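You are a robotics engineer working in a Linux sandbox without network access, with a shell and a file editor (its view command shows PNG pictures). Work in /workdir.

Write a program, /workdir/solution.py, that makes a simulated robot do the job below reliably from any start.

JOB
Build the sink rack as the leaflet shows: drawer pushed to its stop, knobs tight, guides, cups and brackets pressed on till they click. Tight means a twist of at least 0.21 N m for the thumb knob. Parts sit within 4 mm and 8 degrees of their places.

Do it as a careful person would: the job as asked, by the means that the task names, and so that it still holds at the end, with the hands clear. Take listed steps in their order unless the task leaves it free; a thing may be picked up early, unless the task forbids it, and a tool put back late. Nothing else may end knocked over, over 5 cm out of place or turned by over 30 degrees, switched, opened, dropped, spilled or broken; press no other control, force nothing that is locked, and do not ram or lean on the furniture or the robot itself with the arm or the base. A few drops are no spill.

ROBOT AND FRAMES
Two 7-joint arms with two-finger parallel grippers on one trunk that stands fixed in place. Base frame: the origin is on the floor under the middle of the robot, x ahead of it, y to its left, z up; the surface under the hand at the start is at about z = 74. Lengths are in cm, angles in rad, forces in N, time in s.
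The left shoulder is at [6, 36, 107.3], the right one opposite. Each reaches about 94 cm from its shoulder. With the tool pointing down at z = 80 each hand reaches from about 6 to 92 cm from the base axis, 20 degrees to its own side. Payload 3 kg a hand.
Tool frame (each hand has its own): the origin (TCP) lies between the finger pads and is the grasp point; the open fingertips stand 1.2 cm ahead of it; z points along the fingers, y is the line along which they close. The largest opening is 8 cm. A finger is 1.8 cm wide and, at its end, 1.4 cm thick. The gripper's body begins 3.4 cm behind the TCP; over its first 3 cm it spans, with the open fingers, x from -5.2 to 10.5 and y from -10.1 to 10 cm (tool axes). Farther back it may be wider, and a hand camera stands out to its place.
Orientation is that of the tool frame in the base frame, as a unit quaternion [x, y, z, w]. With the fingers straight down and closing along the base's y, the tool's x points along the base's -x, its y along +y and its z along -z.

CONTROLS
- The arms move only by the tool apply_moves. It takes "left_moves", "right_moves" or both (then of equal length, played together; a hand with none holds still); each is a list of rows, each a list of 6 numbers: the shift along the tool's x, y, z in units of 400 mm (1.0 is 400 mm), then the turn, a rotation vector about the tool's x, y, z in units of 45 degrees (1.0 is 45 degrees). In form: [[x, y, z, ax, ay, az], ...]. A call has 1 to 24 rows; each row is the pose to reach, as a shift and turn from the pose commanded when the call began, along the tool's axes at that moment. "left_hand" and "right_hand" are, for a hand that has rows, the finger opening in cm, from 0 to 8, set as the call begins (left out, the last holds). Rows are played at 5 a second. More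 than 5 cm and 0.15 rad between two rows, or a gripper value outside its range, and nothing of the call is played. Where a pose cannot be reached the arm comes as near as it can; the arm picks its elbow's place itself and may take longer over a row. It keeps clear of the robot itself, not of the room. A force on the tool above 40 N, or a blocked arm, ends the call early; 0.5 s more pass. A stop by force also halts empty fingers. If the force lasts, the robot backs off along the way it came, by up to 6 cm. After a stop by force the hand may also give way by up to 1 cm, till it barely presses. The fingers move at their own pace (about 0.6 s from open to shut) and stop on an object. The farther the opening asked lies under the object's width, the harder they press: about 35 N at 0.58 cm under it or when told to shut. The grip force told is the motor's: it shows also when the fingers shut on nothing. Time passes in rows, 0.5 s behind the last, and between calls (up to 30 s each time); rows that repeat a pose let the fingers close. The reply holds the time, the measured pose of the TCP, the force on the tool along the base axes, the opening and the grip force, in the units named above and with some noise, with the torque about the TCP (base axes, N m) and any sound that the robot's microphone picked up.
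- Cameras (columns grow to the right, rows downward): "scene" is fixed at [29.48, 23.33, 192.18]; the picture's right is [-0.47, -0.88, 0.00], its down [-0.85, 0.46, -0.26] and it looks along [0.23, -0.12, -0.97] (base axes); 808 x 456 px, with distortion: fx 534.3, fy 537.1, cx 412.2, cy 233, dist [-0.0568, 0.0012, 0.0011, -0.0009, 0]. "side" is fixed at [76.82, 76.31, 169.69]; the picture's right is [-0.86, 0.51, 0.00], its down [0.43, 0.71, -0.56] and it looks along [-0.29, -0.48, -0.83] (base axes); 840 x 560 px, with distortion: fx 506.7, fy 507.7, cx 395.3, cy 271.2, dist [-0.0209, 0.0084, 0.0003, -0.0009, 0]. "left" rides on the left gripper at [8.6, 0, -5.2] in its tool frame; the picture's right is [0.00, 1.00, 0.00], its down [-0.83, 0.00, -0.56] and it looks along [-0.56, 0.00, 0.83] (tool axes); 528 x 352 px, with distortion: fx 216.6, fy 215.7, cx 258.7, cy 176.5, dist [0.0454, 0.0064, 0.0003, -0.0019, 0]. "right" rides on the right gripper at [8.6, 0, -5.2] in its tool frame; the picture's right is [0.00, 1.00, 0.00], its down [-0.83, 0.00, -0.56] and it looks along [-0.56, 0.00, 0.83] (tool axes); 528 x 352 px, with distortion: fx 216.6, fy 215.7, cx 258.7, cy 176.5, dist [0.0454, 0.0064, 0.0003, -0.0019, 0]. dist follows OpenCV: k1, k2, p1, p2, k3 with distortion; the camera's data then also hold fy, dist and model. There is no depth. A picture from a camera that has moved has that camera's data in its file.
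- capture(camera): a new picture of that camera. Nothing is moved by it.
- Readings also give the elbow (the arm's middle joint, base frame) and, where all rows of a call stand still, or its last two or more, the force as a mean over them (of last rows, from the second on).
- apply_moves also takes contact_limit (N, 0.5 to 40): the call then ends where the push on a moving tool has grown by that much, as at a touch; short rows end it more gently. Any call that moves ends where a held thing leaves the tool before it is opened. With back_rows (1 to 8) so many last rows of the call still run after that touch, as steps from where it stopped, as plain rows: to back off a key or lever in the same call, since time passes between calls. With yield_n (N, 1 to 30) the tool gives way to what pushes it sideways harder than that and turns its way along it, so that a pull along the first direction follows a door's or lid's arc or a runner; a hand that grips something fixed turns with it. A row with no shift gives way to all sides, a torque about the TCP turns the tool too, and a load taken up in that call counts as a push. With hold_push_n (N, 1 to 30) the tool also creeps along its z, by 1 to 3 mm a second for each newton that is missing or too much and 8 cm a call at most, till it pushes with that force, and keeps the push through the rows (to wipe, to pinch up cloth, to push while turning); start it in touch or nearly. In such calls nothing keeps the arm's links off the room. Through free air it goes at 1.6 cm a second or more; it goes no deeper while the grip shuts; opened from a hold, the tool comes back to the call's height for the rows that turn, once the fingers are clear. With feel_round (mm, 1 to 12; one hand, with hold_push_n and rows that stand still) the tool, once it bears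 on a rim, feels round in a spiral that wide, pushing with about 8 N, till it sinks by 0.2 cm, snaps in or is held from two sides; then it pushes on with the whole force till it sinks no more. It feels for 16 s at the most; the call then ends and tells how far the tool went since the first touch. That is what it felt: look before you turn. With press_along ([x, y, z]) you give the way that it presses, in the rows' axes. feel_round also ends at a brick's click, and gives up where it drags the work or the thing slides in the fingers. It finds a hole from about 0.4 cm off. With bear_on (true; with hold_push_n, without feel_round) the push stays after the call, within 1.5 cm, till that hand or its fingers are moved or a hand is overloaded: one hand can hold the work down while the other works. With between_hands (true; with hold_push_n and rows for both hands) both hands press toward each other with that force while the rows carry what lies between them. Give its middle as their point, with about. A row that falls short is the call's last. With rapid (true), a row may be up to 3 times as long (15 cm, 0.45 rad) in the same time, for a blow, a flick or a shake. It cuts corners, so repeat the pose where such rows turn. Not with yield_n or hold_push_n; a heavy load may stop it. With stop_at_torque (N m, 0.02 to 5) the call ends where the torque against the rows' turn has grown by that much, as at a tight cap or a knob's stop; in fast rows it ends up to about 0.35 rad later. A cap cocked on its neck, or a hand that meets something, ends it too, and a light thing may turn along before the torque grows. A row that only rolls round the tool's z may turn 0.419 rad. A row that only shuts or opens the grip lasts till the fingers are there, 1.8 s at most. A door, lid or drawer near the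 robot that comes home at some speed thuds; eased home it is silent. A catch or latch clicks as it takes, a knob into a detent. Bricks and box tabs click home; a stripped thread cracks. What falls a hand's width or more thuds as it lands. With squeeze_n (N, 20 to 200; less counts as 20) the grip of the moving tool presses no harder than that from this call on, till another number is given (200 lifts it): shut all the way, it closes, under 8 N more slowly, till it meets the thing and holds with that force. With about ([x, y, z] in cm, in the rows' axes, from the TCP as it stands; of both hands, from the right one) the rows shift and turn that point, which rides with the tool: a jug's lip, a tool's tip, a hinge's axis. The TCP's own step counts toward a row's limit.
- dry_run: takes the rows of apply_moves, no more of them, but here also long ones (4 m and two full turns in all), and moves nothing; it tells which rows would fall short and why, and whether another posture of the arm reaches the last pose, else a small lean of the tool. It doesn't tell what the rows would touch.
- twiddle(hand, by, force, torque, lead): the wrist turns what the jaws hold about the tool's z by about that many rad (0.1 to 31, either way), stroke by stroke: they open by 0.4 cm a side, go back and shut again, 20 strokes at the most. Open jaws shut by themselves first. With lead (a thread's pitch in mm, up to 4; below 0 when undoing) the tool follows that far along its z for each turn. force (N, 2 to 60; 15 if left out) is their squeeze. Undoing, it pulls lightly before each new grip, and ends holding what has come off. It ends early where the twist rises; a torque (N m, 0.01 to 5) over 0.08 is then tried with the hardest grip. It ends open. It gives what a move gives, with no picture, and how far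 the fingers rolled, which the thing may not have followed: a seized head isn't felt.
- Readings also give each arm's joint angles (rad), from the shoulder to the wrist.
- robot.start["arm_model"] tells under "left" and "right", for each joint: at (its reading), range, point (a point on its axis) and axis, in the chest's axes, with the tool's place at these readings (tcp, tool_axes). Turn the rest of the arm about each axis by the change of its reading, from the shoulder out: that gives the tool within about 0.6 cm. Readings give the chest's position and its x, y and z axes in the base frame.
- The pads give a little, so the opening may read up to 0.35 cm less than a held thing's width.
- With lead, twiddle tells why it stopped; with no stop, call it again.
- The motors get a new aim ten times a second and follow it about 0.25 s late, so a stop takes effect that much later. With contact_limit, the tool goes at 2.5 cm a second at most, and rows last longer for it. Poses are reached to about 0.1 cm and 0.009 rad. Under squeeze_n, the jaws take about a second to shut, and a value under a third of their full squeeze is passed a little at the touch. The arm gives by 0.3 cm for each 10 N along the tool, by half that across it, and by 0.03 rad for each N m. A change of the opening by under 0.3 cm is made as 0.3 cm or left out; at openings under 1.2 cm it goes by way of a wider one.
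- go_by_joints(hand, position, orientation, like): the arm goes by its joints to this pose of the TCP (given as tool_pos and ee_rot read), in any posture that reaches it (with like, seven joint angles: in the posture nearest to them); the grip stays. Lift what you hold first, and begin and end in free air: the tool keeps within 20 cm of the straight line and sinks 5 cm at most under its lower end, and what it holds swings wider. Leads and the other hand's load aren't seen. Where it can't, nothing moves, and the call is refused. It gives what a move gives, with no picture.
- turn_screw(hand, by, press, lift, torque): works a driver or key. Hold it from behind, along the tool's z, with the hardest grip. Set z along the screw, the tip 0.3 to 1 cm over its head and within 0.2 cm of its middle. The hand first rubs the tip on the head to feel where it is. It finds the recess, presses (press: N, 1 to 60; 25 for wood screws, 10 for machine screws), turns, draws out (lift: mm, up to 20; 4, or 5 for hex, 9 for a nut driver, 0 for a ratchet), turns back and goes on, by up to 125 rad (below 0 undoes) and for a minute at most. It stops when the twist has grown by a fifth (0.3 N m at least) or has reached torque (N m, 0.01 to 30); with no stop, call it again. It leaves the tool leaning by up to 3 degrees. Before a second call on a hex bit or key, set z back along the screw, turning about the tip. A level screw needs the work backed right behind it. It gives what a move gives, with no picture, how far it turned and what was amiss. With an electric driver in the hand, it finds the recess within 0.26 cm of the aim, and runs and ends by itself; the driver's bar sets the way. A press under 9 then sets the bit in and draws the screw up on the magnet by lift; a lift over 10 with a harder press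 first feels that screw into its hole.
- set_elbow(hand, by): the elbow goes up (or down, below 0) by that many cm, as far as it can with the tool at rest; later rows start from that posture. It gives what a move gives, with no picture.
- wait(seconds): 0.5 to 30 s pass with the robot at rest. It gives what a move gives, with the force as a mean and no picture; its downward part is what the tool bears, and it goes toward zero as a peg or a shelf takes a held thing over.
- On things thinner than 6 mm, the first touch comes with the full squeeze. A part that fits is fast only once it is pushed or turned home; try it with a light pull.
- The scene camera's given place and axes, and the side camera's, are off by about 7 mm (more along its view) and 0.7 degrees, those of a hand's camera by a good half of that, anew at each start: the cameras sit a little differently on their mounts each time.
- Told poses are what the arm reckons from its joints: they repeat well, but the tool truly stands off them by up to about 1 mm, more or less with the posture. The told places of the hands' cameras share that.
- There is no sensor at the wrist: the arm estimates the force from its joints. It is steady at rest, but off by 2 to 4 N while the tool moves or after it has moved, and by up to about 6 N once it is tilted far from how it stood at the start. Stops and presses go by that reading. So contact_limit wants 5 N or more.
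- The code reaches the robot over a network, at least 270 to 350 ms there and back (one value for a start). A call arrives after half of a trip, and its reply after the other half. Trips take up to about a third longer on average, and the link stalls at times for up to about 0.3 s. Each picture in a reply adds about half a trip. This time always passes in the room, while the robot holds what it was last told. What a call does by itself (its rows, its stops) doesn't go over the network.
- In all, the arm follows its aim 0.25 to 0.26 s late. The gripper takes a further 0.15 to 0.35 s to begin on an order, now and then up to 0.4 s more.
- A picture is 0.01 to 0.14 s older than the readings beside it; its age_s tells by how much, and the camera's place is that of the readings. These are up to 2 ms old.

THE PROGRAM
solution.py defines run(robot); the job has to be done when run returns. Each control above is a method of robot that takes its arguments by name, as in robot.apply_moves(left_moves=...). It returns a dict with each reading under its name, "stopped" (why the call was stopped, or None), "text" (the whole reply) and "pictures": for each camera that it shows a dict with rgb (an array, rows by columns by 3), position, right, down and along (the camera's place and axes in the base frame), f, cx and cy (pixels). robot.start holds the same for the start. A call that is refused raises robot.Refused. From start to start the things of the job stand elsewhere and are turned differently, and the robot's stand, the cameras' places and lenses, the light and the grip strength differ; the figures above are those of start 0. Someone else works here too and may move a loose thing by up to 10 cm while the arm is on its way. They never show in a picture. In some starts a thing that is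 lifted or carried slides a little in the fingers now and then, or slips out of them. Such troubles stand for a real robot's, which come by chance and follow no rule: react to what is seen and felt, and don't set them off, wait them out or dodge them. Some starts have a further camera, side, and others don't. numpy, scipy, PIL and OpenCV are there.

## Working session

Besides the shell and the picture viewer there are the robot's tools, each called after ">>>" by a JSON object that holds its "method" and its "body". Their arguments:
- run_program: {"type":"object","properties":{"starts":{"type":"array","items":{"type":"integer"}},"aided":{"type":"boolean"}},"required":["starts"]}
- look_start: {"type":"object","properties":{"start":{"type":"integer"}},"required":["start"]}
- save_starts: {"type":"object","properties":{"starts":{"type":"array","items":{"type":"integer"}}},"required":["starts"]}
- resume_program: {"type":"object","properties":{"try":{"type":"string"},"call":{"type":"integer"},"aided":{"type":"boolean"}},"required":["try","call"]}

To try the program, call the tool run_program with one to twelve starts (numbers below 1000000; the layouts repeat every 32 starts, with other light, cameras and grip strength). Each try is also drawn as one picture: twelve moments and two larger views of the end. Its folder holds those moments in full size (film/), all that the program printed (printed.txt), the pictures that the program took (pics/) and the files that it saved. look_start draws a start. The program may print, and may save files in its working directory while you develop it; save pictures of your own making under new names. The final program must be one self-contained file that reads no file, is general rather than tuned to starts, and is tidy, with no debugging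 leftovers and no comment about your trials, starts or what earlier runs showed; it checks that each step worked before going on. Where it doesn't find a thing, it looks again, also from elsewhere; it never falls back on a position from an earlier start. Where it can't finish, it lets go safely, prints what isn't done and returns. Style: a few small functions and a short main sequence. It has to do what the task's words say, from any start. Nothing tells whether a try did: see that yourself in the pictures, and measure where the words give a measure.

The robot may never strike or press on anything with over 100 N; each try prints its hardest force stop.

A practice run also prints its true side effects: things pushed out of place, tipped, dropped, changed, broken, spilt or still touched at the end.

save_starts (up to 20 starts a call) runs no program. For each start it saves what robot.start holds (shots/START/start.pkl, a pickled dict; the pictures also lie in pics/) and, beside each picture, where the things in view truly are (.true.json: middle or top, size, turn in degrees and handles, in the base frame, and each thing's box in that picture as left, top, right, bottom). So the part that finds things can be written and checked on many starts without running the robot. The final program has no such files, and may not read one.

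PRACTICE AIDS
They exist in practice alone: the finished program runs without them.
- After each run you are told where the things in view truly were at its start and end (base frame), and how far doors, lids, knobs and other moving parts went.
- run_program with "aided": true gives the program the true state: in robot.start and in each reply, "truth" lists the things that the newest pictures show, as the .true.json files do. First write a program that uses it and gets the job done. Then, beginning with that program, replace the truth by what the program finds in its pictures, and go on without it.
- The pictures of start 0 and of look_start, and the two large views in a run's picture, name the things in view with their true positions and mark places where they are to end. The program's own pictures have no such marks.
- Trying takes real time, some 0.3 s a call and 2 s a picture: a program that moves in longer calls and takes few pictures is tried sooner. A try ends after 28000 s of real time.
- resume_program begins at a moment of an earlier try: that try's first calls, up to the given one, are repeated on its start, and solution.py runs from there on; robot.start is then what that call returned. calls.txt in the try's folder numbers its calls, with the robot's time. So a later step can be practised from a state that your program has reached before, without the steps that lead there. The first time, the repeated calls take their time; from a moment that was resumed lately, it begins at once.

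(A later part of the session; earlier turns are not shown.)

```bash
cd /workdir; cat src/d_vision.py
```

```text
# ------------------------------------------------------------------ pictures

MOUNT = frame((8.64, 0, -5.22), (-0.5623, 0, 0.8269), np.array([-0.8269, 0, -0.5623]))
ANY = (-2, -1, 998, 999)
TINTS = {  # ramps up and down over hue (degrees), saturation and lightness; 'dark' and 'black' go by the surroundings
    'white': (ANY, (-2, -1, 0.05, 0.1), (0.6, 0.8, 998, 999)),
    'pale': (ANY, (-2, -1, 0.1, 0.15), (0.28, 0.4, 998, 999)),
    'dark': (ANY, (-2, -1, 0.15, 0.28), (-2, -1, 0.53, 0.7)),
    'black': (ANY, (-2, -1, 0.15, 0.28), (-2, -1, 0.27, 0.45)),
    'grey': ((208, 228, 290, 310), (0.025, 0.055, 0.16, 0.24), (0.25, 0.36, 998, 999)),
    'beige': ((48, 56, 74, 88), (0.08, 0.16, 0.42, 0.55), (0.25, 0.42, 998, 999)),
    'wood': ((47, 54, 66, 71), (0.2, 0.32, 998, 999), ANY),
    'brass': ((63, 69, 90, 100), (0.28, 0.48, 998, 999), ANY),
    'orange': ((16, 27, 47, 53), (0.18, 0.36, 998, 999), ANY),
    'green': ((95, 115, 172, 188), (0.05, 0.12, 998, 999), ANY),
    'blue': ((190, 205, 260, 280), (0.22, 0.34, 998, 999), ANY),
    'red': ((0, 8, 30, 36), (0.22, 0.36, 998, 999), ANY),
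}


def fill(canvas, pixels, value):
    cv2.fillConvexPoly(canvas, cv2.convexHull((pixels * 16).astype(np.int32)), value, shift=4)


class View:
    """A picture from a hand's camera, freed of the lens's distortion. `free` marks the pixels that show the room."""

    def __init__(self, arm, picture):
        self.arm, self.tints = arm, {}
        self.tool = frame(picture['position'], picture['along'], np.array(picture['down'])) @ inv(MOUNT)
        self.tool[:3, 3] = arm.pose[:3, 3]
        self.lens = np.array([[picture['f'], 0, picture['cx']], [0, picture['fy'], picture['cy']], [0, 0, 1]])
        raw = np.ascontiguousarray(picture['rgb'], np.uint8)
        self.size = raw.shape[1::-1]
        maps = cv2.initUndistortRectifyMap(self.lens, np.array(picture['dist']), None, self.lens, self.size, cv2.CV_32FC1)
        self.rgb = cv2.remap(raw, *maps, cv2.INTER_CUBIC, borderMode=cv2.BORDER_REPLICATE)
        free = cv2.remap(np.ones(raw.shape[:2], np.uint8), *maps, cv2.INTER_NEAREST)
        for piece in finger_pieces(arm.width):
            fill(free, self.pixels(carry(self.tool, piece.corners)), 0)
        self.free = cv2.erode(free, np.ones((7, 7)), borderValue=0)
        self.hands = [Thing(hand_kind(round(arm.other.width, 1)), arm.other.pose)]
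        self.hands += [Thing(holder.load.kind, holder.pose @ holder.hold) for holder in (arm, arm.other) if holder.load]
        self.blot = 71 if arm.load or arm.other.load else int(1100 / (self.eye[2] - TABLE)) | 1
        samples = raw[::4, ::4].reshape(-1, 3).astype(np.float32)
        samples = samples[samples.max(1) < 252]
        self.white = samples[samples.min(1) >= np.percentile(samples.min(1), 90)].mean(0)

    @property
    def pose(self):
        return self.tool @ MOUNT @ self.arm.camera_fix

    @property
    def eye(self):
        return self.pose[:3, 3]

    @property
    def matrix(self):
        return self.lens @ inv(self.pose)[:3]

    def of_load(self):
        """The same view, for finding the load itself."""
        view = copy.copy(self)
        view.hands = self.hands[:1]
        return view

    def pixels(self, points):
        seen = carry(self.matrix, points)
        return seen[..., :2] / np.maximum(seen[..., 2:], 0.2)

    def shows(self, points):
        columns, rows = np.clip(self.pixels(points).round(), 0, np.subtract(self.size, 1)).astype(int).T
        return (self.free[rows, columns] > 0) & (carry(self.matrix, points)[:, 2] > 3)

    def smooth(self):
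        return cv2.GaussianBlur(self.rgb.astype(np.float32), (0, 0), 0.7) / self.white

    def tint(self, name):
        """How surely each pixel has that tint, from 0 to 255."""
        if not self.tints:
            red, green, blue = cv2.split(np.log(self.smooth() + 0.02))
            saturation, hue = cv2.cartToPolar(red - green, green - blue, angleInDegrees=True)
            surroundings = cv2.morphologyEx(green, cv2.MORPH_CLOSE, np.ones((self.blot, self.blot)))
            for tint, ramps in TINTS.items():
                sure, lightness = 255, np.exp(green - 0.65 * surroundings * (tint in ('dark', 'black')))
                for value, (a, b, c, d) in zip((hue, saturation, lightness), ramps):
                    sure = sure * np.clip(np.minimum((value - a) / (b - a), (d - value) / (d - c)), 0, 1)
                self.tints[tint] = sure.astype(np.uint8)
        return self.tints[name]

    def hidden(self, points, things):
        """Which of the points lie behind the things, the other hand or a load."""
        eye, hidden = self.eye, np.zeros(len(points), bool)
        rays = unit(points - eye)
        for thing in things + self.hands:
            to_thing, back = thing.middle - eye, inv(thing.pose)
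            near = np.linalg.norm(np.cross(rays, to_thing), axis=1) < thing.kind.shape.radius + 0.2
            hidden[near] |= thing.kind.shape.hides(carry(back, points[near]), carry(back, eye), thing.kind.margin)
        return hidden


def blank(canvas, matrix, things, tints, over=np.inf):
    """Sets to zero where the things show one of the tints, or stand higher than `over`."""
    for thing in things:
        for corners, tint in thing.kind.shape.patches:
            if tint in tints and tint != 'white' or (corners @ thing.pose[2, :3]).max() + thing.pose[2, 3] > over:
                seen = carry(matrix @ thing.pose, corners)
                if seen[:, 2].min() > 2:
                    fill(canvas, seen[:, :2] / seen[:, 2:], 0)


def plan(views, tint, height, known=()):
    """Map, on the relief's grid, of how surely the views agree on a tint at that height that no known thing explains."""
    cells = np.array([[0, Relief.CELL, Relief.CORNER[0]], [Relief.CELL, 0, Relief.CORNER[1]], [0, 0, height], [0, 0, 1]])
    total, count = np.zeros(Relief.SIZE, np.float32), np.full(Relief.SIZE, 0.5, np.float32)
    for view in views:
        shown, new = view.free.copy(), np.ones_like(view.free)
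        blank(shown, view.matrix, known, [], height + 3)
        blank(new, view.matrix, [*known, *view.hands], [tint])
        layers = shown, view.tint(tint) * shown * cv2.erode(new, np.ones((5, 5)))
        free, sure = (cv2.warpPerspective(layer, view.matrix @ cells, Relief.SIZE[::-1], flags=cv2.WARP_INVERSE_MAP | 1)
                      for layer in layers)
        total += sure
        count += free
    return total / count / 255


def spots(views, tint, height, size, known):
    """Places where a patch of that tint and about that size stands out, the clearest first."""
    coarse = 2 * Relief.CELL
    sure = cv2.resize(plan(views, tint, height, known), None, fx=0.5, fy=0.5, interpolation=cv2.INTER_AREA)
    peaks = cv2.GaussianBlur(sure, (0, 0), 0.35 * size / coarse) - cv2.GaussianBlur(sure, (0, 0), 1.1 * size / coarse)
    cells = np.argwhere((peaks > 0.025) & (peaks == cv2.dilate(peaks, np.ones((9, 9)))))
    return [np.r_[Relief.CORNER + (cell + 0.25) * coarse, height] for cell in cells[np.argsort(-peaks[tuple(cells.T)])]]


# ------------------------------------------------------------------ finding things by their tints

class Judge:
    """Tells how well a kind of thing, in poses near one place, agrees with the tints in the views."""
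    TILE = 96

    def __init__(self, kind, middle, views, others, most=4, margin=1):
        self.shape, self.tints = kind.shape, sorted({patch[1] for patch in kind.shape.patches})
        self.reach = max(1.25 * kind.shape.radius + 1, kind.shape.radius + margin)
        probes = middle + 0.4 * kind.shape.radius * np.array([X, -X, Y, -Y])
        views = sorted((view for view in views if view.shows(probes).any()), key=lambda view: np.linalg.norm(view.eye - middle))
        tiles = sorted((self.tile(view, middle, others) for view in views[:most + 2]), key=lambda tile: -tile[0])[:most]
        self.views = [tile[1] for tile in tiles]
        if tiles:
            self.matrices, self.eyes, free, sure = (np.array(column) for column in list(zip(*tiles))[2:])
            self.free, self.sure = np.vstack(free), [np.vstack(sure[:, k]).astype(np.float32) for k in range(len(self.tints))]

    def tile(self, view, middle, others):
        """Worth, view, camera, free pixels and tints of a small picture that is centred on the place."""
        eye, size = view.eye, (self.TILE, self.TILE)
        distance = np.linalg.norm(middle - eye)
        focal, half = self.TILE / 2 * distance / self.reach, self.TILE / 2
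        matrix = np.array([[focal, 0, half], [0, focal, half], [0, 0, 1]]) @ inv(frame(eye, middle - eye, view.pose[:3, 1]))[:3]
        warp = view.matrix[:, :3] @ inv(matrix[:, :3])
        free, sure, deep = (np.array([cv2.warpPerspective(layer, warp, size, flags=cv2.WARP_INVERSE_MAP | 1) for layer in layers])
                            for layers in ([view.free], map(view.tint, self.tints), (view.tint(tint.replace('dark', 'black')) for tint in self.tints)))
        free = free[0]
        grid = np.mgrid[1:self.TILE:3, 1:self.TILE:3][::-1].reshape(2, -1).T
        rays = np.c_[grid, np.ones(len(grid))] @ inv(matrix[:, :3]).T
        depths = np.clip((eye[2] - middle[2]) / np.maximum(-rays[:, 2], 1e-3), distance / 2, distance + self.reach)
        hidden = view.hidden(eye + rays * depths[:, None], others).reshape(self.TILE // 3, -1)
        free[np.kron(hidden, np.ones((3, 3))) > 0] = 0
        blank(free, matrix, others + view.hands, self.tints)
        free = cv2.erode(free, np.ones((5, 5)))
        near = [np.maximum(0, 1 - cv2.distanceTransform((layer * free < 128).view(np.uint8), cv2.DIST_L2, 3) / 14) for layer in sure]
        return free[24:-24, 24:-24].mean() ** 2 / distance, view, matrix, eye, free, np.stack([sure / 255, deep / 255, near], -1)

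    def score(self, pose):
        """From 0 to 1: how much more each tint shows inside its outline than round it."""
        if not self.views:
            return 0
        corners = carry(pose, self.shape.patch_corners)
        seen = carry(self.matrices, corners)
        pixels = np.clip(seen[..., :2] / np.maximum(seen[..., 2:], 0.2), -200, 300)
        farthest = np.maximum.reduceat(np.linalg.norm(corners - self.eyes[:, None], axis=2), self.shape.patch_firsts[:-1], axis=1)
        canvas = np.zeros((len(self.views), self.TILE, self.TILE), np.uint8)
        for tile, points, order in zip(canvas, pixels, np.argsort(-farthest)):
            for k in order:
                fill(tile, points[slice(*self.shape.patch_firsts[k:k + 2])], 1 + self.tints.index(self.shape.patches[k][1]))
        total, weights = 0, 1e-6
        for k, sure in enumerate(self.sure):
            outline = (canvas.reshape(self.free.shape) == k + 1).view(np.uint8)
            inside, ring = outline & self.free, (cv2.dilate(outline, np.ones((9, 9))) - outline) & self.free
            within, round_it = cv2.mean(sure, inside), cv2.mean(sure, ring)
            share = cv2.countNonZero(inside) / (cv2.countNonZero(outline) + 1)
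            weight = min(1, cv2.countNonZero(outline) * (2 * self.reach / self.TILE) ** 2 / len(self.views) / 1.5)
            total += weight * max(within[0] - round_it[0], within[1] - round_it[1], 0.3 * within[2] * (1 - round_it[0])) * min(1, 2 * share)
            weights += weight
        return total / weights - max(0, TABLE - 0.3 - corners[:, 2].min()) / 3

    def climb(self, pose, spread, steps, basis=None):
        """The best score and pose that random steps of shrinking size find."""
        best, step = self.score(pose), None
        for size in np.geomspace(1.2, 0.25, steps):
            if step is None:
                step = RANDOM.normal(size=6) * spread * size * (RANDOM.random(6) < 0.6)
                if basis is not None:
                    step = basis @ step
                elif RANDOM.random() < 0.25:
                    step[:3] = 2 * step[0] * unit(pose[:3, RANDOM.integers(3)] * (1, 1, 0))
            trial = nudged(pose, carry(pose, self.shape.middle), step)
            score = self.score(trial)
            best, pose, step = (score, trial, step) if score > best else (best, pose, None)
        return best, pose


def nudged(pose, pivot, step):
    return shift(pivot) @ untwist(step) @ shift(-pivot) @ pose


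def floor_at(things, spot):
    """Height of the table, or of the highest floor of a thing, under the spot."""
    floors = [thing.pose[2, 3] + FLOORS[thing.kind] for thing in things if thing.kind in FLOORS
              and (np.abs(carry(inv(thing.pose), spot)[:2]) < thing.kind.shape.corners.max(0)[:2]).all()]
    return max([TABLE] + [floor for floor in floors if floor < spot[2] + 1])


def resting(kind, ways, points, spot, floor):
    """The poses in which the thing lies in one of the ways on the floor, with one of those points of it over the spot."""
    poses = []
    for way, yaw, point in itertools.product(ways, kind.yaws, np.atleast_2d(points)):
        pose = turn(Z, yaw) @ way
        poses.append(shift(*(spot - carry(pose, point))[:2], floor - carry(pose, kind.shape.corners)[:, 2].min()) @ pose)
    return poses


def guesses(kind, poses, views, others, count, steps, known=()):
    """The best of the poses, unlike each other and improved, with their scores; the best first."""
    judge = Judge(kind, carry(np.array(poses), kind.shape.middle).mean(0), views, others, 3 if count > 1 else 2)
    scores, starts = np.array([judge.score(pose) for pose in poses]), list(known)
    for k in np.argsort(-scores):
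        if len(starts) < count and scores[k] > 0.05 and all(kind.angle(poses[k], other) > 30 for other in starts):
            starts.append(poses[k])
    return sorted((judge.climb(pose, kind.spread(pose), steps) for pose in starts), key=lambda guess: -guess[0])


# ------------------------------------------------------------------ fitting edges

def edge_samples(thing, view, others, reach):
    """For the edge points that show: edge strength across each, by half pixels, and how they move in the picture
    with the thing (the first six columns) and with the camera."""
    shape, camera = thing.kind.shape, view.pose
    index = shape.seen_from(carry(inv(thing.pose), camera[:3, 3]))
    points = carry(thing.pose, shape.points[index])
    keep = view.shows(points) & ~view.hidden(points, others)
    index, points = index[keep], points[keep]
    pixels, seen = view.pixels(points), carry(inv(camera), points)
    along = unit(view.pixels(points + 0.01 * shape.along[index] @ thing.pose[:3, :3].T) - pixels)
    across = along[:, ::-1] * (1, -1)
    steps = np.arange(-reach - 0.5, reach + 0.6, 0.5)
    places = (pixels[:, None] + steps[:, None] * across[:, None])[:, None] + (np.arange(-1, 2)[:, None] * along[:, None])[:, :, None]
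    if not len(points):
        return np.zeros((0, len(steps) - 2)), np.zeros((0, 12))
    colours = cv2.remap(view.smooth(), places.reshape(len(points), -1, 2).astype(np.float32), None, cv2.INTER_CUBIC,
                        borderMode=cv2.BORDER_REPLICATE).reshape(len(points), 3, -1, 3).mean(1)
    strength = np.linalg.norm(colours[:, 2:] - colours[:, :-2], axis=2)
    slope = across * view.lens.diagonal()[:2] / seen[:, 2:]
    by_camera = np.c_[slope, -(slope * seen[:, :2]).sum(1) / seen[:, 2]]
    by_room = by_camera @ camera[:3, :3].T
    return strength, np.c_[by_room, np.cross(points - thing.middle, by_room), -by_camera, -np.cross(seen, by_camera)]


def ridges(strength):
    """Edge strength, capped and measured against its surroundings."""
    capped = (strength / (strength + 0.08)).astype(np.float32)
    return capped - cv2.GaussianBlur(capped, (0, 1), 5, borderType=cv2.BORDER_REPLICATE)


def best_step(strength, moves, spread):
    """The step, drawn round zero with that spread, that lays the points on the strongest edges."""
    gain, middle, rows = ridges(strength), strength.shape[1] // 2, np.arange(len(strength))
    mean, scatter = np.zeros(len(spread)), np.eye(len(spread))
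    for blur in (3, 3, 2, 2, 1.5, 1, 1, 0.5):
        draws = RANDOM.multivariate_normal(mean, scatter, 250, method='cholesky')
        columns = np.clip(np.rint(2 * (draws * spread) @ moves.T).astype(int) + middle, 0, 2 * middle)
        scores = cv2.GaussianBlur(gain, (0, 1), blur)[rows, columns].mean(1) - 0.001 * (draws ** 2).sum(1)
        elite = draws[np.argsort(-scores)[:25]]
        scatter = 0.8 * np.cov((elite - mean).T, ddof=0) + 0.2 * scatter + 1e-6 * np.eye(len(spread))
        mean = elite.mean(0)
    return mean * spread


def nearest_edges(strength):
    """Offset (pixels) and weight of the edge nearest to each point."""
    offsets, rows = (np.arange(1, strength.shape[1] - 1) - strength.shape[1] // 2) / 2, np.arange(len(strength))
    inner = strength[:, 1:-1]
    merit = ((inner >= strength[:, :-2]) & (inner > strength[:, 2:])) * inner * np.exp(-0.5 * (offsets / 1.2) ** 2)
    peak = merit.argmax(1)
    before, at, after = (strength[rows, peak + k] for k in range(3))
    offset = offsets[peak] + 0.25 * (before - after) / np.minimum(before - 2 * at + after, -1e-6)
    weight = (merit[rows, peak] > 0) * at ** 2 / (at ** 2 + 0.05 ** 2) / (1 + (offset / 0.9) ** 2) ** 2
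    return np.where(weight > 0, offset, 0), weight


def weakest_agreement(moves, weights):
    """How well the edges agree that fix the thing along the line where they agree least."""
    ways, few = unit(moves[:, :3]), 2 * np.eye(3)
    return eigh(ways.T * weights @ ways + few * weights.mean(), ways.T @ ways + few, eigvals_only=True)[0]


def fit(thing, views, others, spread, basis=np.eye(6), camera_spread=np.zeros(6), searches=(1, 0.35)):
    """Moves the thing, and with a camera spread the first view's camera, till its edges lie on those in the views.
    `spread` is how far off it may be along the axes of `basis`. Returns how well the edges agree, from 0 to 1."""
    arm, spread = views[0].arm, np.r_[spread, camera_spread]
    scale = np.eye(12) * spread
    scale[:6, :6] = basis @ scale[:6, :6]
    scale, gone, agreement = scale[:, spread > 0], np.zeros((spread > 0).sum()), 0
    for search in (*searches, 0, 0, 0, 0):
        samples = [edge_samples(thing, view, others, 14 if search else 3) for view in views]
        strength, moves = (np.vstack(column) for column in zip(*samples))
        if len(strength) < 12:
            return 0
        if search:
            some = RANDOM.permutation(len(moves))[:900]
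            step = best_step(strength[some], moves[some] @ scale, np.full(len(gone), search))
        else:
            offsets, weights = nearest_edges(strength)
            weighted, agreement = (moves @ scale).T * weights, weakest_agreement(moves, weights)
            step = np.linalg.solve(weighted @ moves @ scale + 4 * np.eye(len(gone)), weighted @ offsets - 4 * gone)
        gone += step
        thing.pose = nudged(thing.pose, thing.middle, scale[:6] @ step)
        arm.camera_fix = arm.camera_fix @ untwist(scale[6:] @ step)
    return agreement


def contrast(thing, shape, views, others):
    """From -1 to 1: how far the views agree that this part of the thing is darker than what shows round it."""
    steps = [0.5] * 3
    for view in views:
        eye = carry(inv(thing.pose), view.eye)
        index = shape.seen_from(eye)
        rim, rays = shape.points[index], shape.points[index] - eye
        across = unit(np.cross(rays, shape.along[index])) * np.linalg.norm(rays, axis=1, keepdims=True) / 130
        across *= np.sign((across * (shape.face_a + shape.face_b)[index]).sum(1, keepdims=True))
        inner, outer = (carry(thing.pose, rim + side * across) for side in SIDES)
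        keep = view.shows(outer) & ~view.hidden(carry(thing.pose, rim - 0.3 * unit(rays)), [thing, *others])
        keep &= ~np.any([part.hides(eye + 2 * (rays + across), eye) for part in thing.kind.dark_parts], axis=0)
        lightness = np.log(view.smooth()[..., 2] + 0.03)
        inside, outside = (map_coordinates(lightness, view.pixels(points[keep]).T[::-1], order=1, mode='nearest') for points in (inner, outer))
        steps.extend(np.clip((outside - inside) / 0.25, -1, 1))
    return np.mean(steps)


def showing(thing, judge, others):
    """From 0 to 1: how well the thing's colours show where it is taken to be."""
    tinted = max(judge.score(thing.pose), 0)
    darker = [contrast(thing, shape, judge.views, others) for shape in thing.kind.dark_parts]
    return max(0, np.mean(darker)) * min(1, 3 * tinted) if darker else tinted


def merit(thing, views, others, spread=None):
    """Fits the thing to the best of the views and tells, from 0 to about 1, how well tints and edges then agree."""
    judge = Judge(thing.kind, thing.middle, views, others)
    if not judge.views:
        return 0
    agreement = fit(thing, judge.views, others, thing.kind.slack(thing.pose) if spread is None else spread)
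    return np.sqrt(showing(thing, judge, others) * agreement) / thing.kind.plain


def refit(thing, views, others):
    """Fits a thing that can only have moved along the table."""
    return merit(thing, views, others, thing.kind.slack(thing.pose) * ALONG_TABLE)


def level(kind, pose):
    """The pose of a round thing, spun so that its grips stand upright."""
    if kind.spin is None:
        return pose
    return max((pose @ spin for spin in turns(kind.spin, 120)), key=lambda spun: spun[2, :3] @ np.cross(Y, kind.spin))


def laid_flat(thing, others):
    """The thing in the nearest pose in which it rests flat on what is under it, and by how many degrees that tilts it."""
    kind, pose = thing.kind, level(thing.kind, thing.pose)
    up = max((pose[:3, :3] @ (rest @ inv(same))[2, :3] for rest in kind.rests for same in kind.alike), key=lambda up: up[2])
    tilt = np.arccos(min(up[2], 1))
    pose = nudged(pose, thing.middle, np.r_[0, 0, 0, unit(np.cross(up, Z)) * tilt])
    return Thing(kind, raised(pose, floor_at(others, thing.middle) - carry(pose, kind.shape.corners)[:, 2].min())), np.degrees(tilt)


def propped(thing, others):
    """The pose in which the thing would lean on the edges that lie under it, as a list that is empty if it would lie flat."""
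    flat = laid_flat(thing, others)[0]
    low = [other for other in others if other.middle[2] < flat.middle[2] + 5]
    points, slopes = carry(flat.pose, thing.kind.shape.points), np.mgrid[-20:21, -20:21].reshape(2, -1).T / 40
    sunk = Relief.under(points, Relief(low, np.full(Relief.SIZE, TABLE)).top) - points[:, 2]
    lifts = (np.where(sunk < 3, sunk, -3) - slopes @ (points - flat.middle)[:, :2].T).max(1)
    along_x, along_y = slopes[lifts.argmin()]
    return [nudged(flat.pose, flat.middle, np.r_[0, 0, lifts.min(), along_y, -along_x, 0])] * int(abs(lifts.min()) > 0.15)


def settle(thing, views, others):
    """Like `merit`, but takes the thing to lie flat unless the views speak against that."""
    worth = merit(thing, views, others)
    flat, tilt = laid_flat(thing, others)
    flat_worth = merit(flat, views, others, thing.kind.slack(flat.pose) * (1, 1, 0.3, 0, 0, 1)) if tilt < 25 else 0
    if flat_worth > 0.9 * worth and not clashes(flat, others):
        thing.pose = flat.pose
        return max(worth, flat_worth)
    thing.pose = level(thing.kind, thing.pose)
    return 0.95 * worth


def clashes(thing, others):
    """Whether the thing would fill room that another fills."""
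    points = carry(thing.pose, thing.kind.shape.points[::5])
    return any((other.kind.shape.depth(carry(inv(other.pose), points)) < -0.2).mean() > 0.2 for other in others
               if np.linalg.norm(other.middle - thing.middle) < other.kind.shape.radius + 1)


def weighed(kind, poses, views, others):
    """Merit and fitted pose for each of the poses."""
    things = [Thing(kind, pose) for pose in poses]
    return [(settle(thing, views, others) * (not clashes(thing, others)), thing.pose) for thing in things]


def best_of(found):
    return max([(0, None), *found], key=lambda entry: entry[0])


def resolve(kind, pose, views, others):
    """The merit and the likeliest pose of a thing that lies about where that pose says, in whatever way."""
    found = [(0, pose)]
    for count, steps in ((4, 40), (6, 50)) if kind.leans else ((3, 70),):
        middle = carry(found[0][1], kind.shape.middle)
        poses = resting(kind, kind.rests + kind.leans, kind.shape.middle, middle, floor_at(others, middle))
        found = guesses(kind, poses, views, others, count, steps, [guess[1] for guess in found[:2]])
    best = best_of(weighed(kind, [pose for score, pose in found[:3] if score > 0.8 * found[0][0]], views, others))
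    leaning = [lean for pose in (best[1], found[0][1]) if pose is not None for lean in propped(Thing(kind, pose), others)]
    return best_of([best, *weighed(kind, leaning, views, others)])


def sightings(kind, views, others, allowed):
    """Rough poses in which the views seem to show a thing of that kind at an allowed spot, the likeliest first."""
    found = []
    for tint, points, size in kind.cues:
        heights = [TABLE + 0.2 + carry(rest, points)[..., 2].mean() - carry(rest, kind.shape.corners)[:, 2].min() for rest in kind.rests]
        heights = [max(heights), min(heights)] if np.ptp(heights) > 4 else [np.median(heights)]
        heights += [heights[-1] + other.pose[2, 3] - TABLE for other in others if other.kind is SHELF and other.fitted]
        for height in heights:
            for spot in list(filter(allowed, spots(views, tint, height, size, others)))[:20]:
                found += guesses(kind, resting(kind, kind.rests, points, spot, floor_at(others, spot)), views, others, 1, 30)
    things = [Thing(kind, pose) for score, pose in sorted(found, key=lambda guess: -guess[0])[:10] if score > 0.15]
    return [thing.pose for thing in sorted(things, key=lambda thing: -merit(thing, views, others))]


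def search(kind, views, others, allowed, known=(), tries=4):
    """The merit and the pose of the clearest thing of that kind that the views show, at a known pose or elsewhere."""
    def leads():
        yield from known
        yield from sightings(kind, views, others, allowed)

    best, tried = best_of(weighed(kind, known, views, others)), []
    for pose in leads() if best[0] < CLEAR else ():
        middle = carry(pose, kind.shape.middle)
        if all(np.linalg.norm(middle - place) > 0.8 for place in tried):
            tried.append(middle)
            worth, pose = resolve(kind, pose, views, others)
            DEBUG > 1 and print('    ', kind.name, middle.round(1), round(worth, 2))
            best = best_of([best, (worth and worth * allowed(carry(pose, kind.shape.middle)), pose)])
        if len(tried) == tries or best[0] > CLEAR:
            break
    twin = best_of(weighed(kind, [best[1] @ twin for twin in kind.twins if best[1] is not None], views, others))
    return twin if twin[0] > 1.08 * best[0] else best


DOUBTFUL, SURE, CLEAR = 0.42, 0.6, 0.8
ALONG_TABLE = np.array([1, 1, 0, 0, 0, 1])
```

```bash
cd /workdir && ls && ls dev src && wc -l src/*.py
```

```text
dev
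pics
runs
shots
solution.py
src
start0
v
dev:
blk.py
build.py
c1.py
c2.py
cam.py
cmp.py
crop.py
devfit.py
dims.py
dims2.py
dims3.py
drags.py
drift.py
drift2.py
drops.py
e1.py
e2.py
e3.py
e4.py
e5.py
e6.py
e7.py
e8.py
e_x.py
ed.py
f1.py
f2.py
f3.py
f4.py
f5.py
f6.py
f7.py
f8.py
hooks.py
hs.py
lg.py
lib.py
links.py
m_28.py
m_drag.py
m_dry.py
m_elbow.py
m_stock.py
m_survey.py
m_test.py
m_try.py
m_twist.py
mc.py
models.py
mont.py
names.py
off.py
old_geom.py
p1.py
p2.py
p3.py
p4.py
pc.py
plan.py
rs.py
sb.sh
sh.py
sim.py
sim16.py
t1.py
t10.py
t11.py
t12.py
t13.py
t14.py
t15.py
t16.py
t16b.py
t17.py
t2.py
t21.py
t21b.py
t29.py
t29b.py
t3.py
t4.py
t46.py
t5.py
t54.py
t57.py
t57b.py
t6.py
t7.py
t8.py
t9.py
t_28.py
t_a.py
t_bow.py
t_cup.py
t_dr.py
t_dr2.py
t_dr3.py
t_g.py
t_g2.py
t_g3.py
t_g4.py
t_h.py
t_low.py
t_ph.py
t_rk.py
t_van.py
t_van2.py
top.py
top2.py
tv.py
tw.py
why.py
wr.py
x_press.py
xlib.py

src:
a_geom.py
b_models.py
c_motion.py
d_vision.py
e_look.py
f_stock.py
g_hold.py
h_fit.py
   202 src/a_geom.py
   314 src/b_models.py
   344 src/c_motion.py
   475 src/d_vision.py
   149 src/e_look.py
   210 src/f_stock.py
   463 src/g_hold.py
   416 src/h_fit.py
  2573 total
```

```bash
cd /workdir && cat dev/build.py dev/hooks.py dev/m_try.py && grep -n "DEBUG\|brief\|\.number" src/*.py | cut -c1-220
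```

```text
import glob,sys
parts=[open(f).read() for f in sorted(glob.glob('/workdir/src/[a-z]_*.py'))]
for f in sys.argv[1:]: parts.append('\n\n'+open(f).read())
open('/workdir/solution.py','w').write(''.join(parts))
compile(''.join(parts),'s','exec'); print(''.join(parts).count('\n'),'lines')
import os,pickle,time,builtins,traceback
START=int(os.getcwd().split('start')[-1]) if 'start' in os.getcwd() else -1
_log=open('log.txt','w'); _states=[]; _shop=[]
DEBUG=1
KINDS={k:v for k,v in list(globals().items()) if isinstance(v,Kind)}; KNAME={v:k for k,v in KINDS.items()}
def print(*a):
    t=_shop[0].readings['clock'] if _shop else 0
    builtins.print('%4.0f'%t,*a,file=_log,flush=True)
def say(*a): print(*a); builtins.print(*a)
def state_of(shop):
    pack=lambda t:(KNAME[t.kind],t.pose.copy(),t.fitted)
    return dict(clock=shop.readings['clock'],calls=shop.ncalls,things=[pack(t) for t in shop.things],
      arms={a.side:dict(pose=a.pose,width=a.width,fix=a.camera_fix,hold=a.hold,load=a.load and pack(a.load),joints=a.joints) for a in shop.arms})
_init,_call,_capture=Shop.__init__,Shop.call,capture
def _i(self,robot): _init(self,robot); self.ncalls=0; _shop[:]=[self]
def _c(self,name,**kw):
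    self.ncalls+=1
    try: r=_call(self,name,**kw)
    finally:
        R=self.readings
        with open('trace.txt','a') as f:
            for s in ('left','right'):
                if s+'_moves' in kw or kw.get('hand')==s: builtins.print(self.ncalls,round(R['clock'],1),name,s,len(kw.get(s+'_moves',())),R[s+'_tool_pos'],R[s+'_ee_rot'],R[s+'_joint angles'],R[s+'_wrist_force'],R[s+'_width'],file=f)
    for l in r.get('text','').split('\n'):
        if 'heard' in l: print('SOUND',l[:100])
    if r.get('stopped') and ('contact_limit' not in kw or 'left the' in r['stopped']): print('STOP',self.ncalls,r['stopped'][:150])
    return r
Shop.__init__,Shop.call=_i,_c; Shop.KEEP=('clicks','pops')
def capture(arm):
    v=_capture(arm); s=state_of(arm.shop); s['side']=arm.side; _states.append(s); v.number=arm.shop.ncalls
    with open('states.pkl','ab') as f: pickle.dump(s,f)
    return v
def snapshot(shop,name='end'):
    s=state_of(shop); s.update(table=None if shop.table is None else shop.table.astype(np.float16),ground=shop.ground.astype(np.float16)); pickle.dump(s,open(name+'.pkl','wb'))
def checkpoint(shop,name):
    if not any(a.load for a in shop.arms) or 1:
        shop.call('wait',seconds=0.5)
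    d=dict(state_of(shop),table=None if shop.table is None else shop.table.astype(np.float16),ground=shop.ground.astype(np.float16),fitted=[t.fitted for t in shop.things],
           start={k:v for k,v in shop.first.items() if k!='pictures'},grips={a.side:a.load and vars(a.grip) for a in shop.arms},
           extra={k:getattr(shop,k) for k in getattr(shop,'KEEP',())})
    pickle.dump(d,open('cp_%s.pkl'%name,'wb')); print('CHECKPOINT',name,shop.ncalls)
def restore(robot):
    import json
    if 'arm_model' in robot.start and robot.start['clock']<1: shop=Shop(robot); shop.first=robot.start; return shop,None
    import glob
    cps=[(f,pickle.load(open(f,'rb'))) for f in glob.glob('/workdir/runs/*_start%d/cp_*.pkl'%START)]
    f,d=min(cps,key=lambda c:abs(c[1]['clock']-robot.start['clock'])+np.abs(c[1]['arms']['left']['joints']-robot.start['left_joint angles']).sum()*20+np.abs(c[1]['arms']['right']['joints']-robot.start['right_joint angles']).sum()*20)
    class R: start=d['start']
    shop=Shop(R); shop.robot=robot; shop.first=d['start']; shop.readings.update(robot.start); shop.ncalls=d['calls']
    mk=lambda p:Thing(KINDS[p[0]],p[1])
    shop.things=[mk(p) for p in d['things']]
    for t,k in zip(shop.things,d['fitted']): t.fitted=k
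    for a in shop.arms:
        s=d['arms'][a.side]; a.camera_fix,a.hold=s['fix'],s['hold']
        if s['load']: a.load=mk(s['load']); a.grip=Grip(**d['grips'][a.side])
    shop.table,shop.ground,shop.known=d['table'] if d['table'].dtype!=np.uint8 else d['table']*20.-10,d['ground'].astype(np.float32),True
    shop.__dict__.update(d.get('extra',{}))
    say('resumed',f,d['clock'],robot.start['clock']); return shop,f.split('cp_')[-1][:-4]

def brief(reply):
    return ' | '.join(l for l in reply['text'].split('\n') if not l.startswith(('left_','right_','chest','clock')) and 'joints allow' not in l).replace('; the commanded pose is now the measured one','')

def borrow(robot):
    """the map of an earlier try of this start, to skip the stock taking"""
    import glob
    f=sorted(glob.glob('/workdir/runs/*_start%d/cp_0.pkl'%START))
    f=[x for x in f if os.path.dirname(x)!=os.getcwd()][-1]; d=pickle.load(open(f,'rb')); shop=Shop(robot); shop.first=robot.start
    shop.things=[Thing(KINDS[p[0]],p[1],p[2]) for p in d['things']]
    for a in shop.arms: a.camera_fix=d['arms'][a.side]['fix']
    shop.table,shop.ground,shop.known=d['table'] if d['table'].dtype!=np.uint8 else d['table']*20.-10,d['ground'].astype(np.float32),True
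    return shop
def force_shift(shop):
    with allowing_trouble():
        ways=[w for w in free_ways(shop,shop.base,[t for t in shop.things if not t.fitted]) if 3.5<np.linalg.norm(w)<6.5 and stands_well(shop.imagined(shop.things,w),KNOB)]
        if ways: shift_rack(shop,SHELF,ways[START*7%len(ways)])
def run(robot):
    import resource
    shop,name=restore(robot); t=time.process_time(); failed=[]
    try:
        if name is None: persist(shop,take_stock); name='0'
        for k in range(int(name),17):
            checkpoint(shop,k)
            if FORCE.get(START)==k: force_shift(shop)
            try: ok=persist(shop,attempt,STEPS[k])
            except Exception: ok=False; say(traceback.format_exc()[-700:])
            if not ok:
                failed.append(k)
                if k<8 or len(failed)>1: break
            if shop.readings['clock']>LIMIT: failed.append('time'); break
        checkpoint(shop,k+1); say('secure',secure(shop),shop.clicks,shop.pops)
        stand_clear(shop)
    except Exception: say(traceback.format_exc())
    snapshot(shop); say('failed',failed,'cpu',round(time.process_time()-t),'MB',resource.getrusage(0).ru_maxrss//1000)
LIMIT=4400
FORCE={}
src/c_motion.py:311:        DEBUG and print('  no swing', self.side, self.joints.round(1))
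src/d_vision.py:466:            DEBUG > 1 and print('    ', kind.name, middle.round(1), round(worth, 2))
src/f_stock.py:78:            DEBUG and print(arm.side, len(views), round(agreement, 2), (twist(arm.camera_fix) * [1, 1, 1, 57, 57, 57]).round(2), trial.middle.round(2))
src/f_stock.py:106:        DEBUG and print('inspect', kind.name, thing.middle.round(1), len(views), round(worth, 2), pose is None or np.round(gap(pose, thing.pose), 1))
src/f_stock.py:122:        DEBUG and print('gather', kind.name, round(worth, 2), pose is None or carry(pose, kind.shape.middle).round(1))
src/f_stock.py:150:            DEBUG and print('review: gone', thing.kind.name, thing.middle.round(1))
src/f_stock.py:154:        DEBUG and print('review: tray', round(worth, 2), pose is None or np.round(gap(pose, tray.pose), 1))
src/f_stock.py:210:DEBUG = 0
src/g_hold.py:111:    DEBUG and print('  held', arm.side, len(views), round(arm.width, 2), np.round([stayed[0], slid[0]], 2), *((twist(inv(tool) @ t[1].pose @ inv(arm.hold)) * [1, 1, 1, 57, 57, 57]).round(2) for t in (st
src/g_hold.py:132:    DEBUG and stopped and print('  touch', np.round(gap(arm.pose, goal), 2), arm.reading('wrist_force'), stopped[-60:])
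src/g_hold.py:146:    DEBUG and print('  clasp', arm.side, grip.width, arm.width, arm.reading('grasp_force'), arm.reading('wrist_force'), round(short, 2))
src/g_hold.py:166:    DEBUG and print('  press', force, options, brief(reply))
src/g_hold.py:175:    DEBUG and print('  front', round(worth, 2))
src/g_hold.py:179:    DEBUG and print('  shift', np.round(gap(before, thing.pose), 2))
src/g_hold.py:185:    DEBUG and print('pick', thing.kind.name, thing.middle.round(1), arm.side, grip.pose[:3, 3].round(1), grip.width, grip.play, round(cost, 1), round(grip.cost, 1), round(grip.give, 2), (thing.pose @ gr
src/g_hold.py:193:    DEBUG and load_seen(arm, [capture(arm)])
src/g_hold.py:233:        DEBUG and print('put down', kind.name, pose[:3, 3].round(1))
src/g_hold.py:299:    DEBUG and print('drag', thing.kind.name, thing.middle.round(1), way.round(1), (thing.pose @ pin.pose)[:3, 2].round(2))
src/g_hold.py:414:    DEBUG and print('  meeting', np.isfinite(costs).sum(), costs.min().round(1), pairs[costs.argmin(), 0, :3, 3].round(), pairs[costs.argmin(), :, :3, 2].round(2).tolist())
src/g_hold.py:452:        DEBUG and print('  options', arm.side, direct.min().round(1), onward.min().round(1), onward.argmin())
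src/h_fit.py:66:    DEBUG and print('shift rack', carrier.name, way.round(1))
src/h_fit.py:70:    DEBUG and print('  shifted', (arm.pose - start)[:3, 3].round(2), arm.reading('wrist_force'), arm.width, capture(arm).number)
src/h_fit.py:103:    DEBUG and print('find rack', len(views), round(worth, 2), pose is None or np.round(gap(pose, part.pose), 2))
src/h_fit.py:115:    DEBUG and print('  rack', len(views), round(agreement, 2), (twist(inv(part.pose) @ seen.pose) * [1, 1, 1, 57, 57, 57]).round(2))
src/h_fit.py:154:    DEBUG and capture(arm)
src/h_fit.py:161:    DEBUG and print('  height', (arm.pose - home)[:3, 3].round(2))
src/h_fit.py:199:    DEBUG and print('  height', (arm.pose - home)[:3, 3].round(2))
src/h_fit.py:207:            DEBUG and capture(arm)
src/h_fit.py:209:        DEBUG and capture(arm)
src/h_fit.py:219:    DEBUG and print('press home', thing.kind.name, arm.side, round(cost, 1), pin.pose[:3, 3].round(1))
src/h_fit.py:224:        DEBUG and capture(arm)
src/h_fit.py:243:    DEBUG and print('push in', arm.side, round(cost, 1), carry(inv(place), drawer.pose[:3, 3]).round(2))
src/h_fit.py:250:        DEBUG and capture(arm)
src/h_fit.py:262:        DEBUG and print('  twiddle', brief(reply), arm.reading('ft_torque'), arm.reading('wrist_force'), arm.width, arm.joints.round(2))
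src/h_fit.py:266:        DEBUG and print('  knob', carry(inv(knob.pose), arm.pose[:3, 3]).round(2))
src/h_fit.py:278:            DEBUG and print('on stud', round(worth, 2), carry(inv(place), knob.pose[:3, 3]).round(2))
src/h_fit.py:307:        DEBUG and print('check', step.kind.name, round(worth, 2), shop.clicks, (twist(inv(home.pose) @ thing.pose) * [1, 1, 1, 57, 57, 57]).round(2), round(distance, 2), round(angle, 1))
src/h_fit.py:322:        DEBUG and sits_right(arm, step, thing, same)
src/h_fit.py:326:    DEBUG and tight and sits_right(arm, step, thing, same)
```

```bash
cd /workdir && cp -r src /tmp/src_030 && python dev/build.py dev/hooks.py dev/m_try.py
```

```text
2672 lines
```

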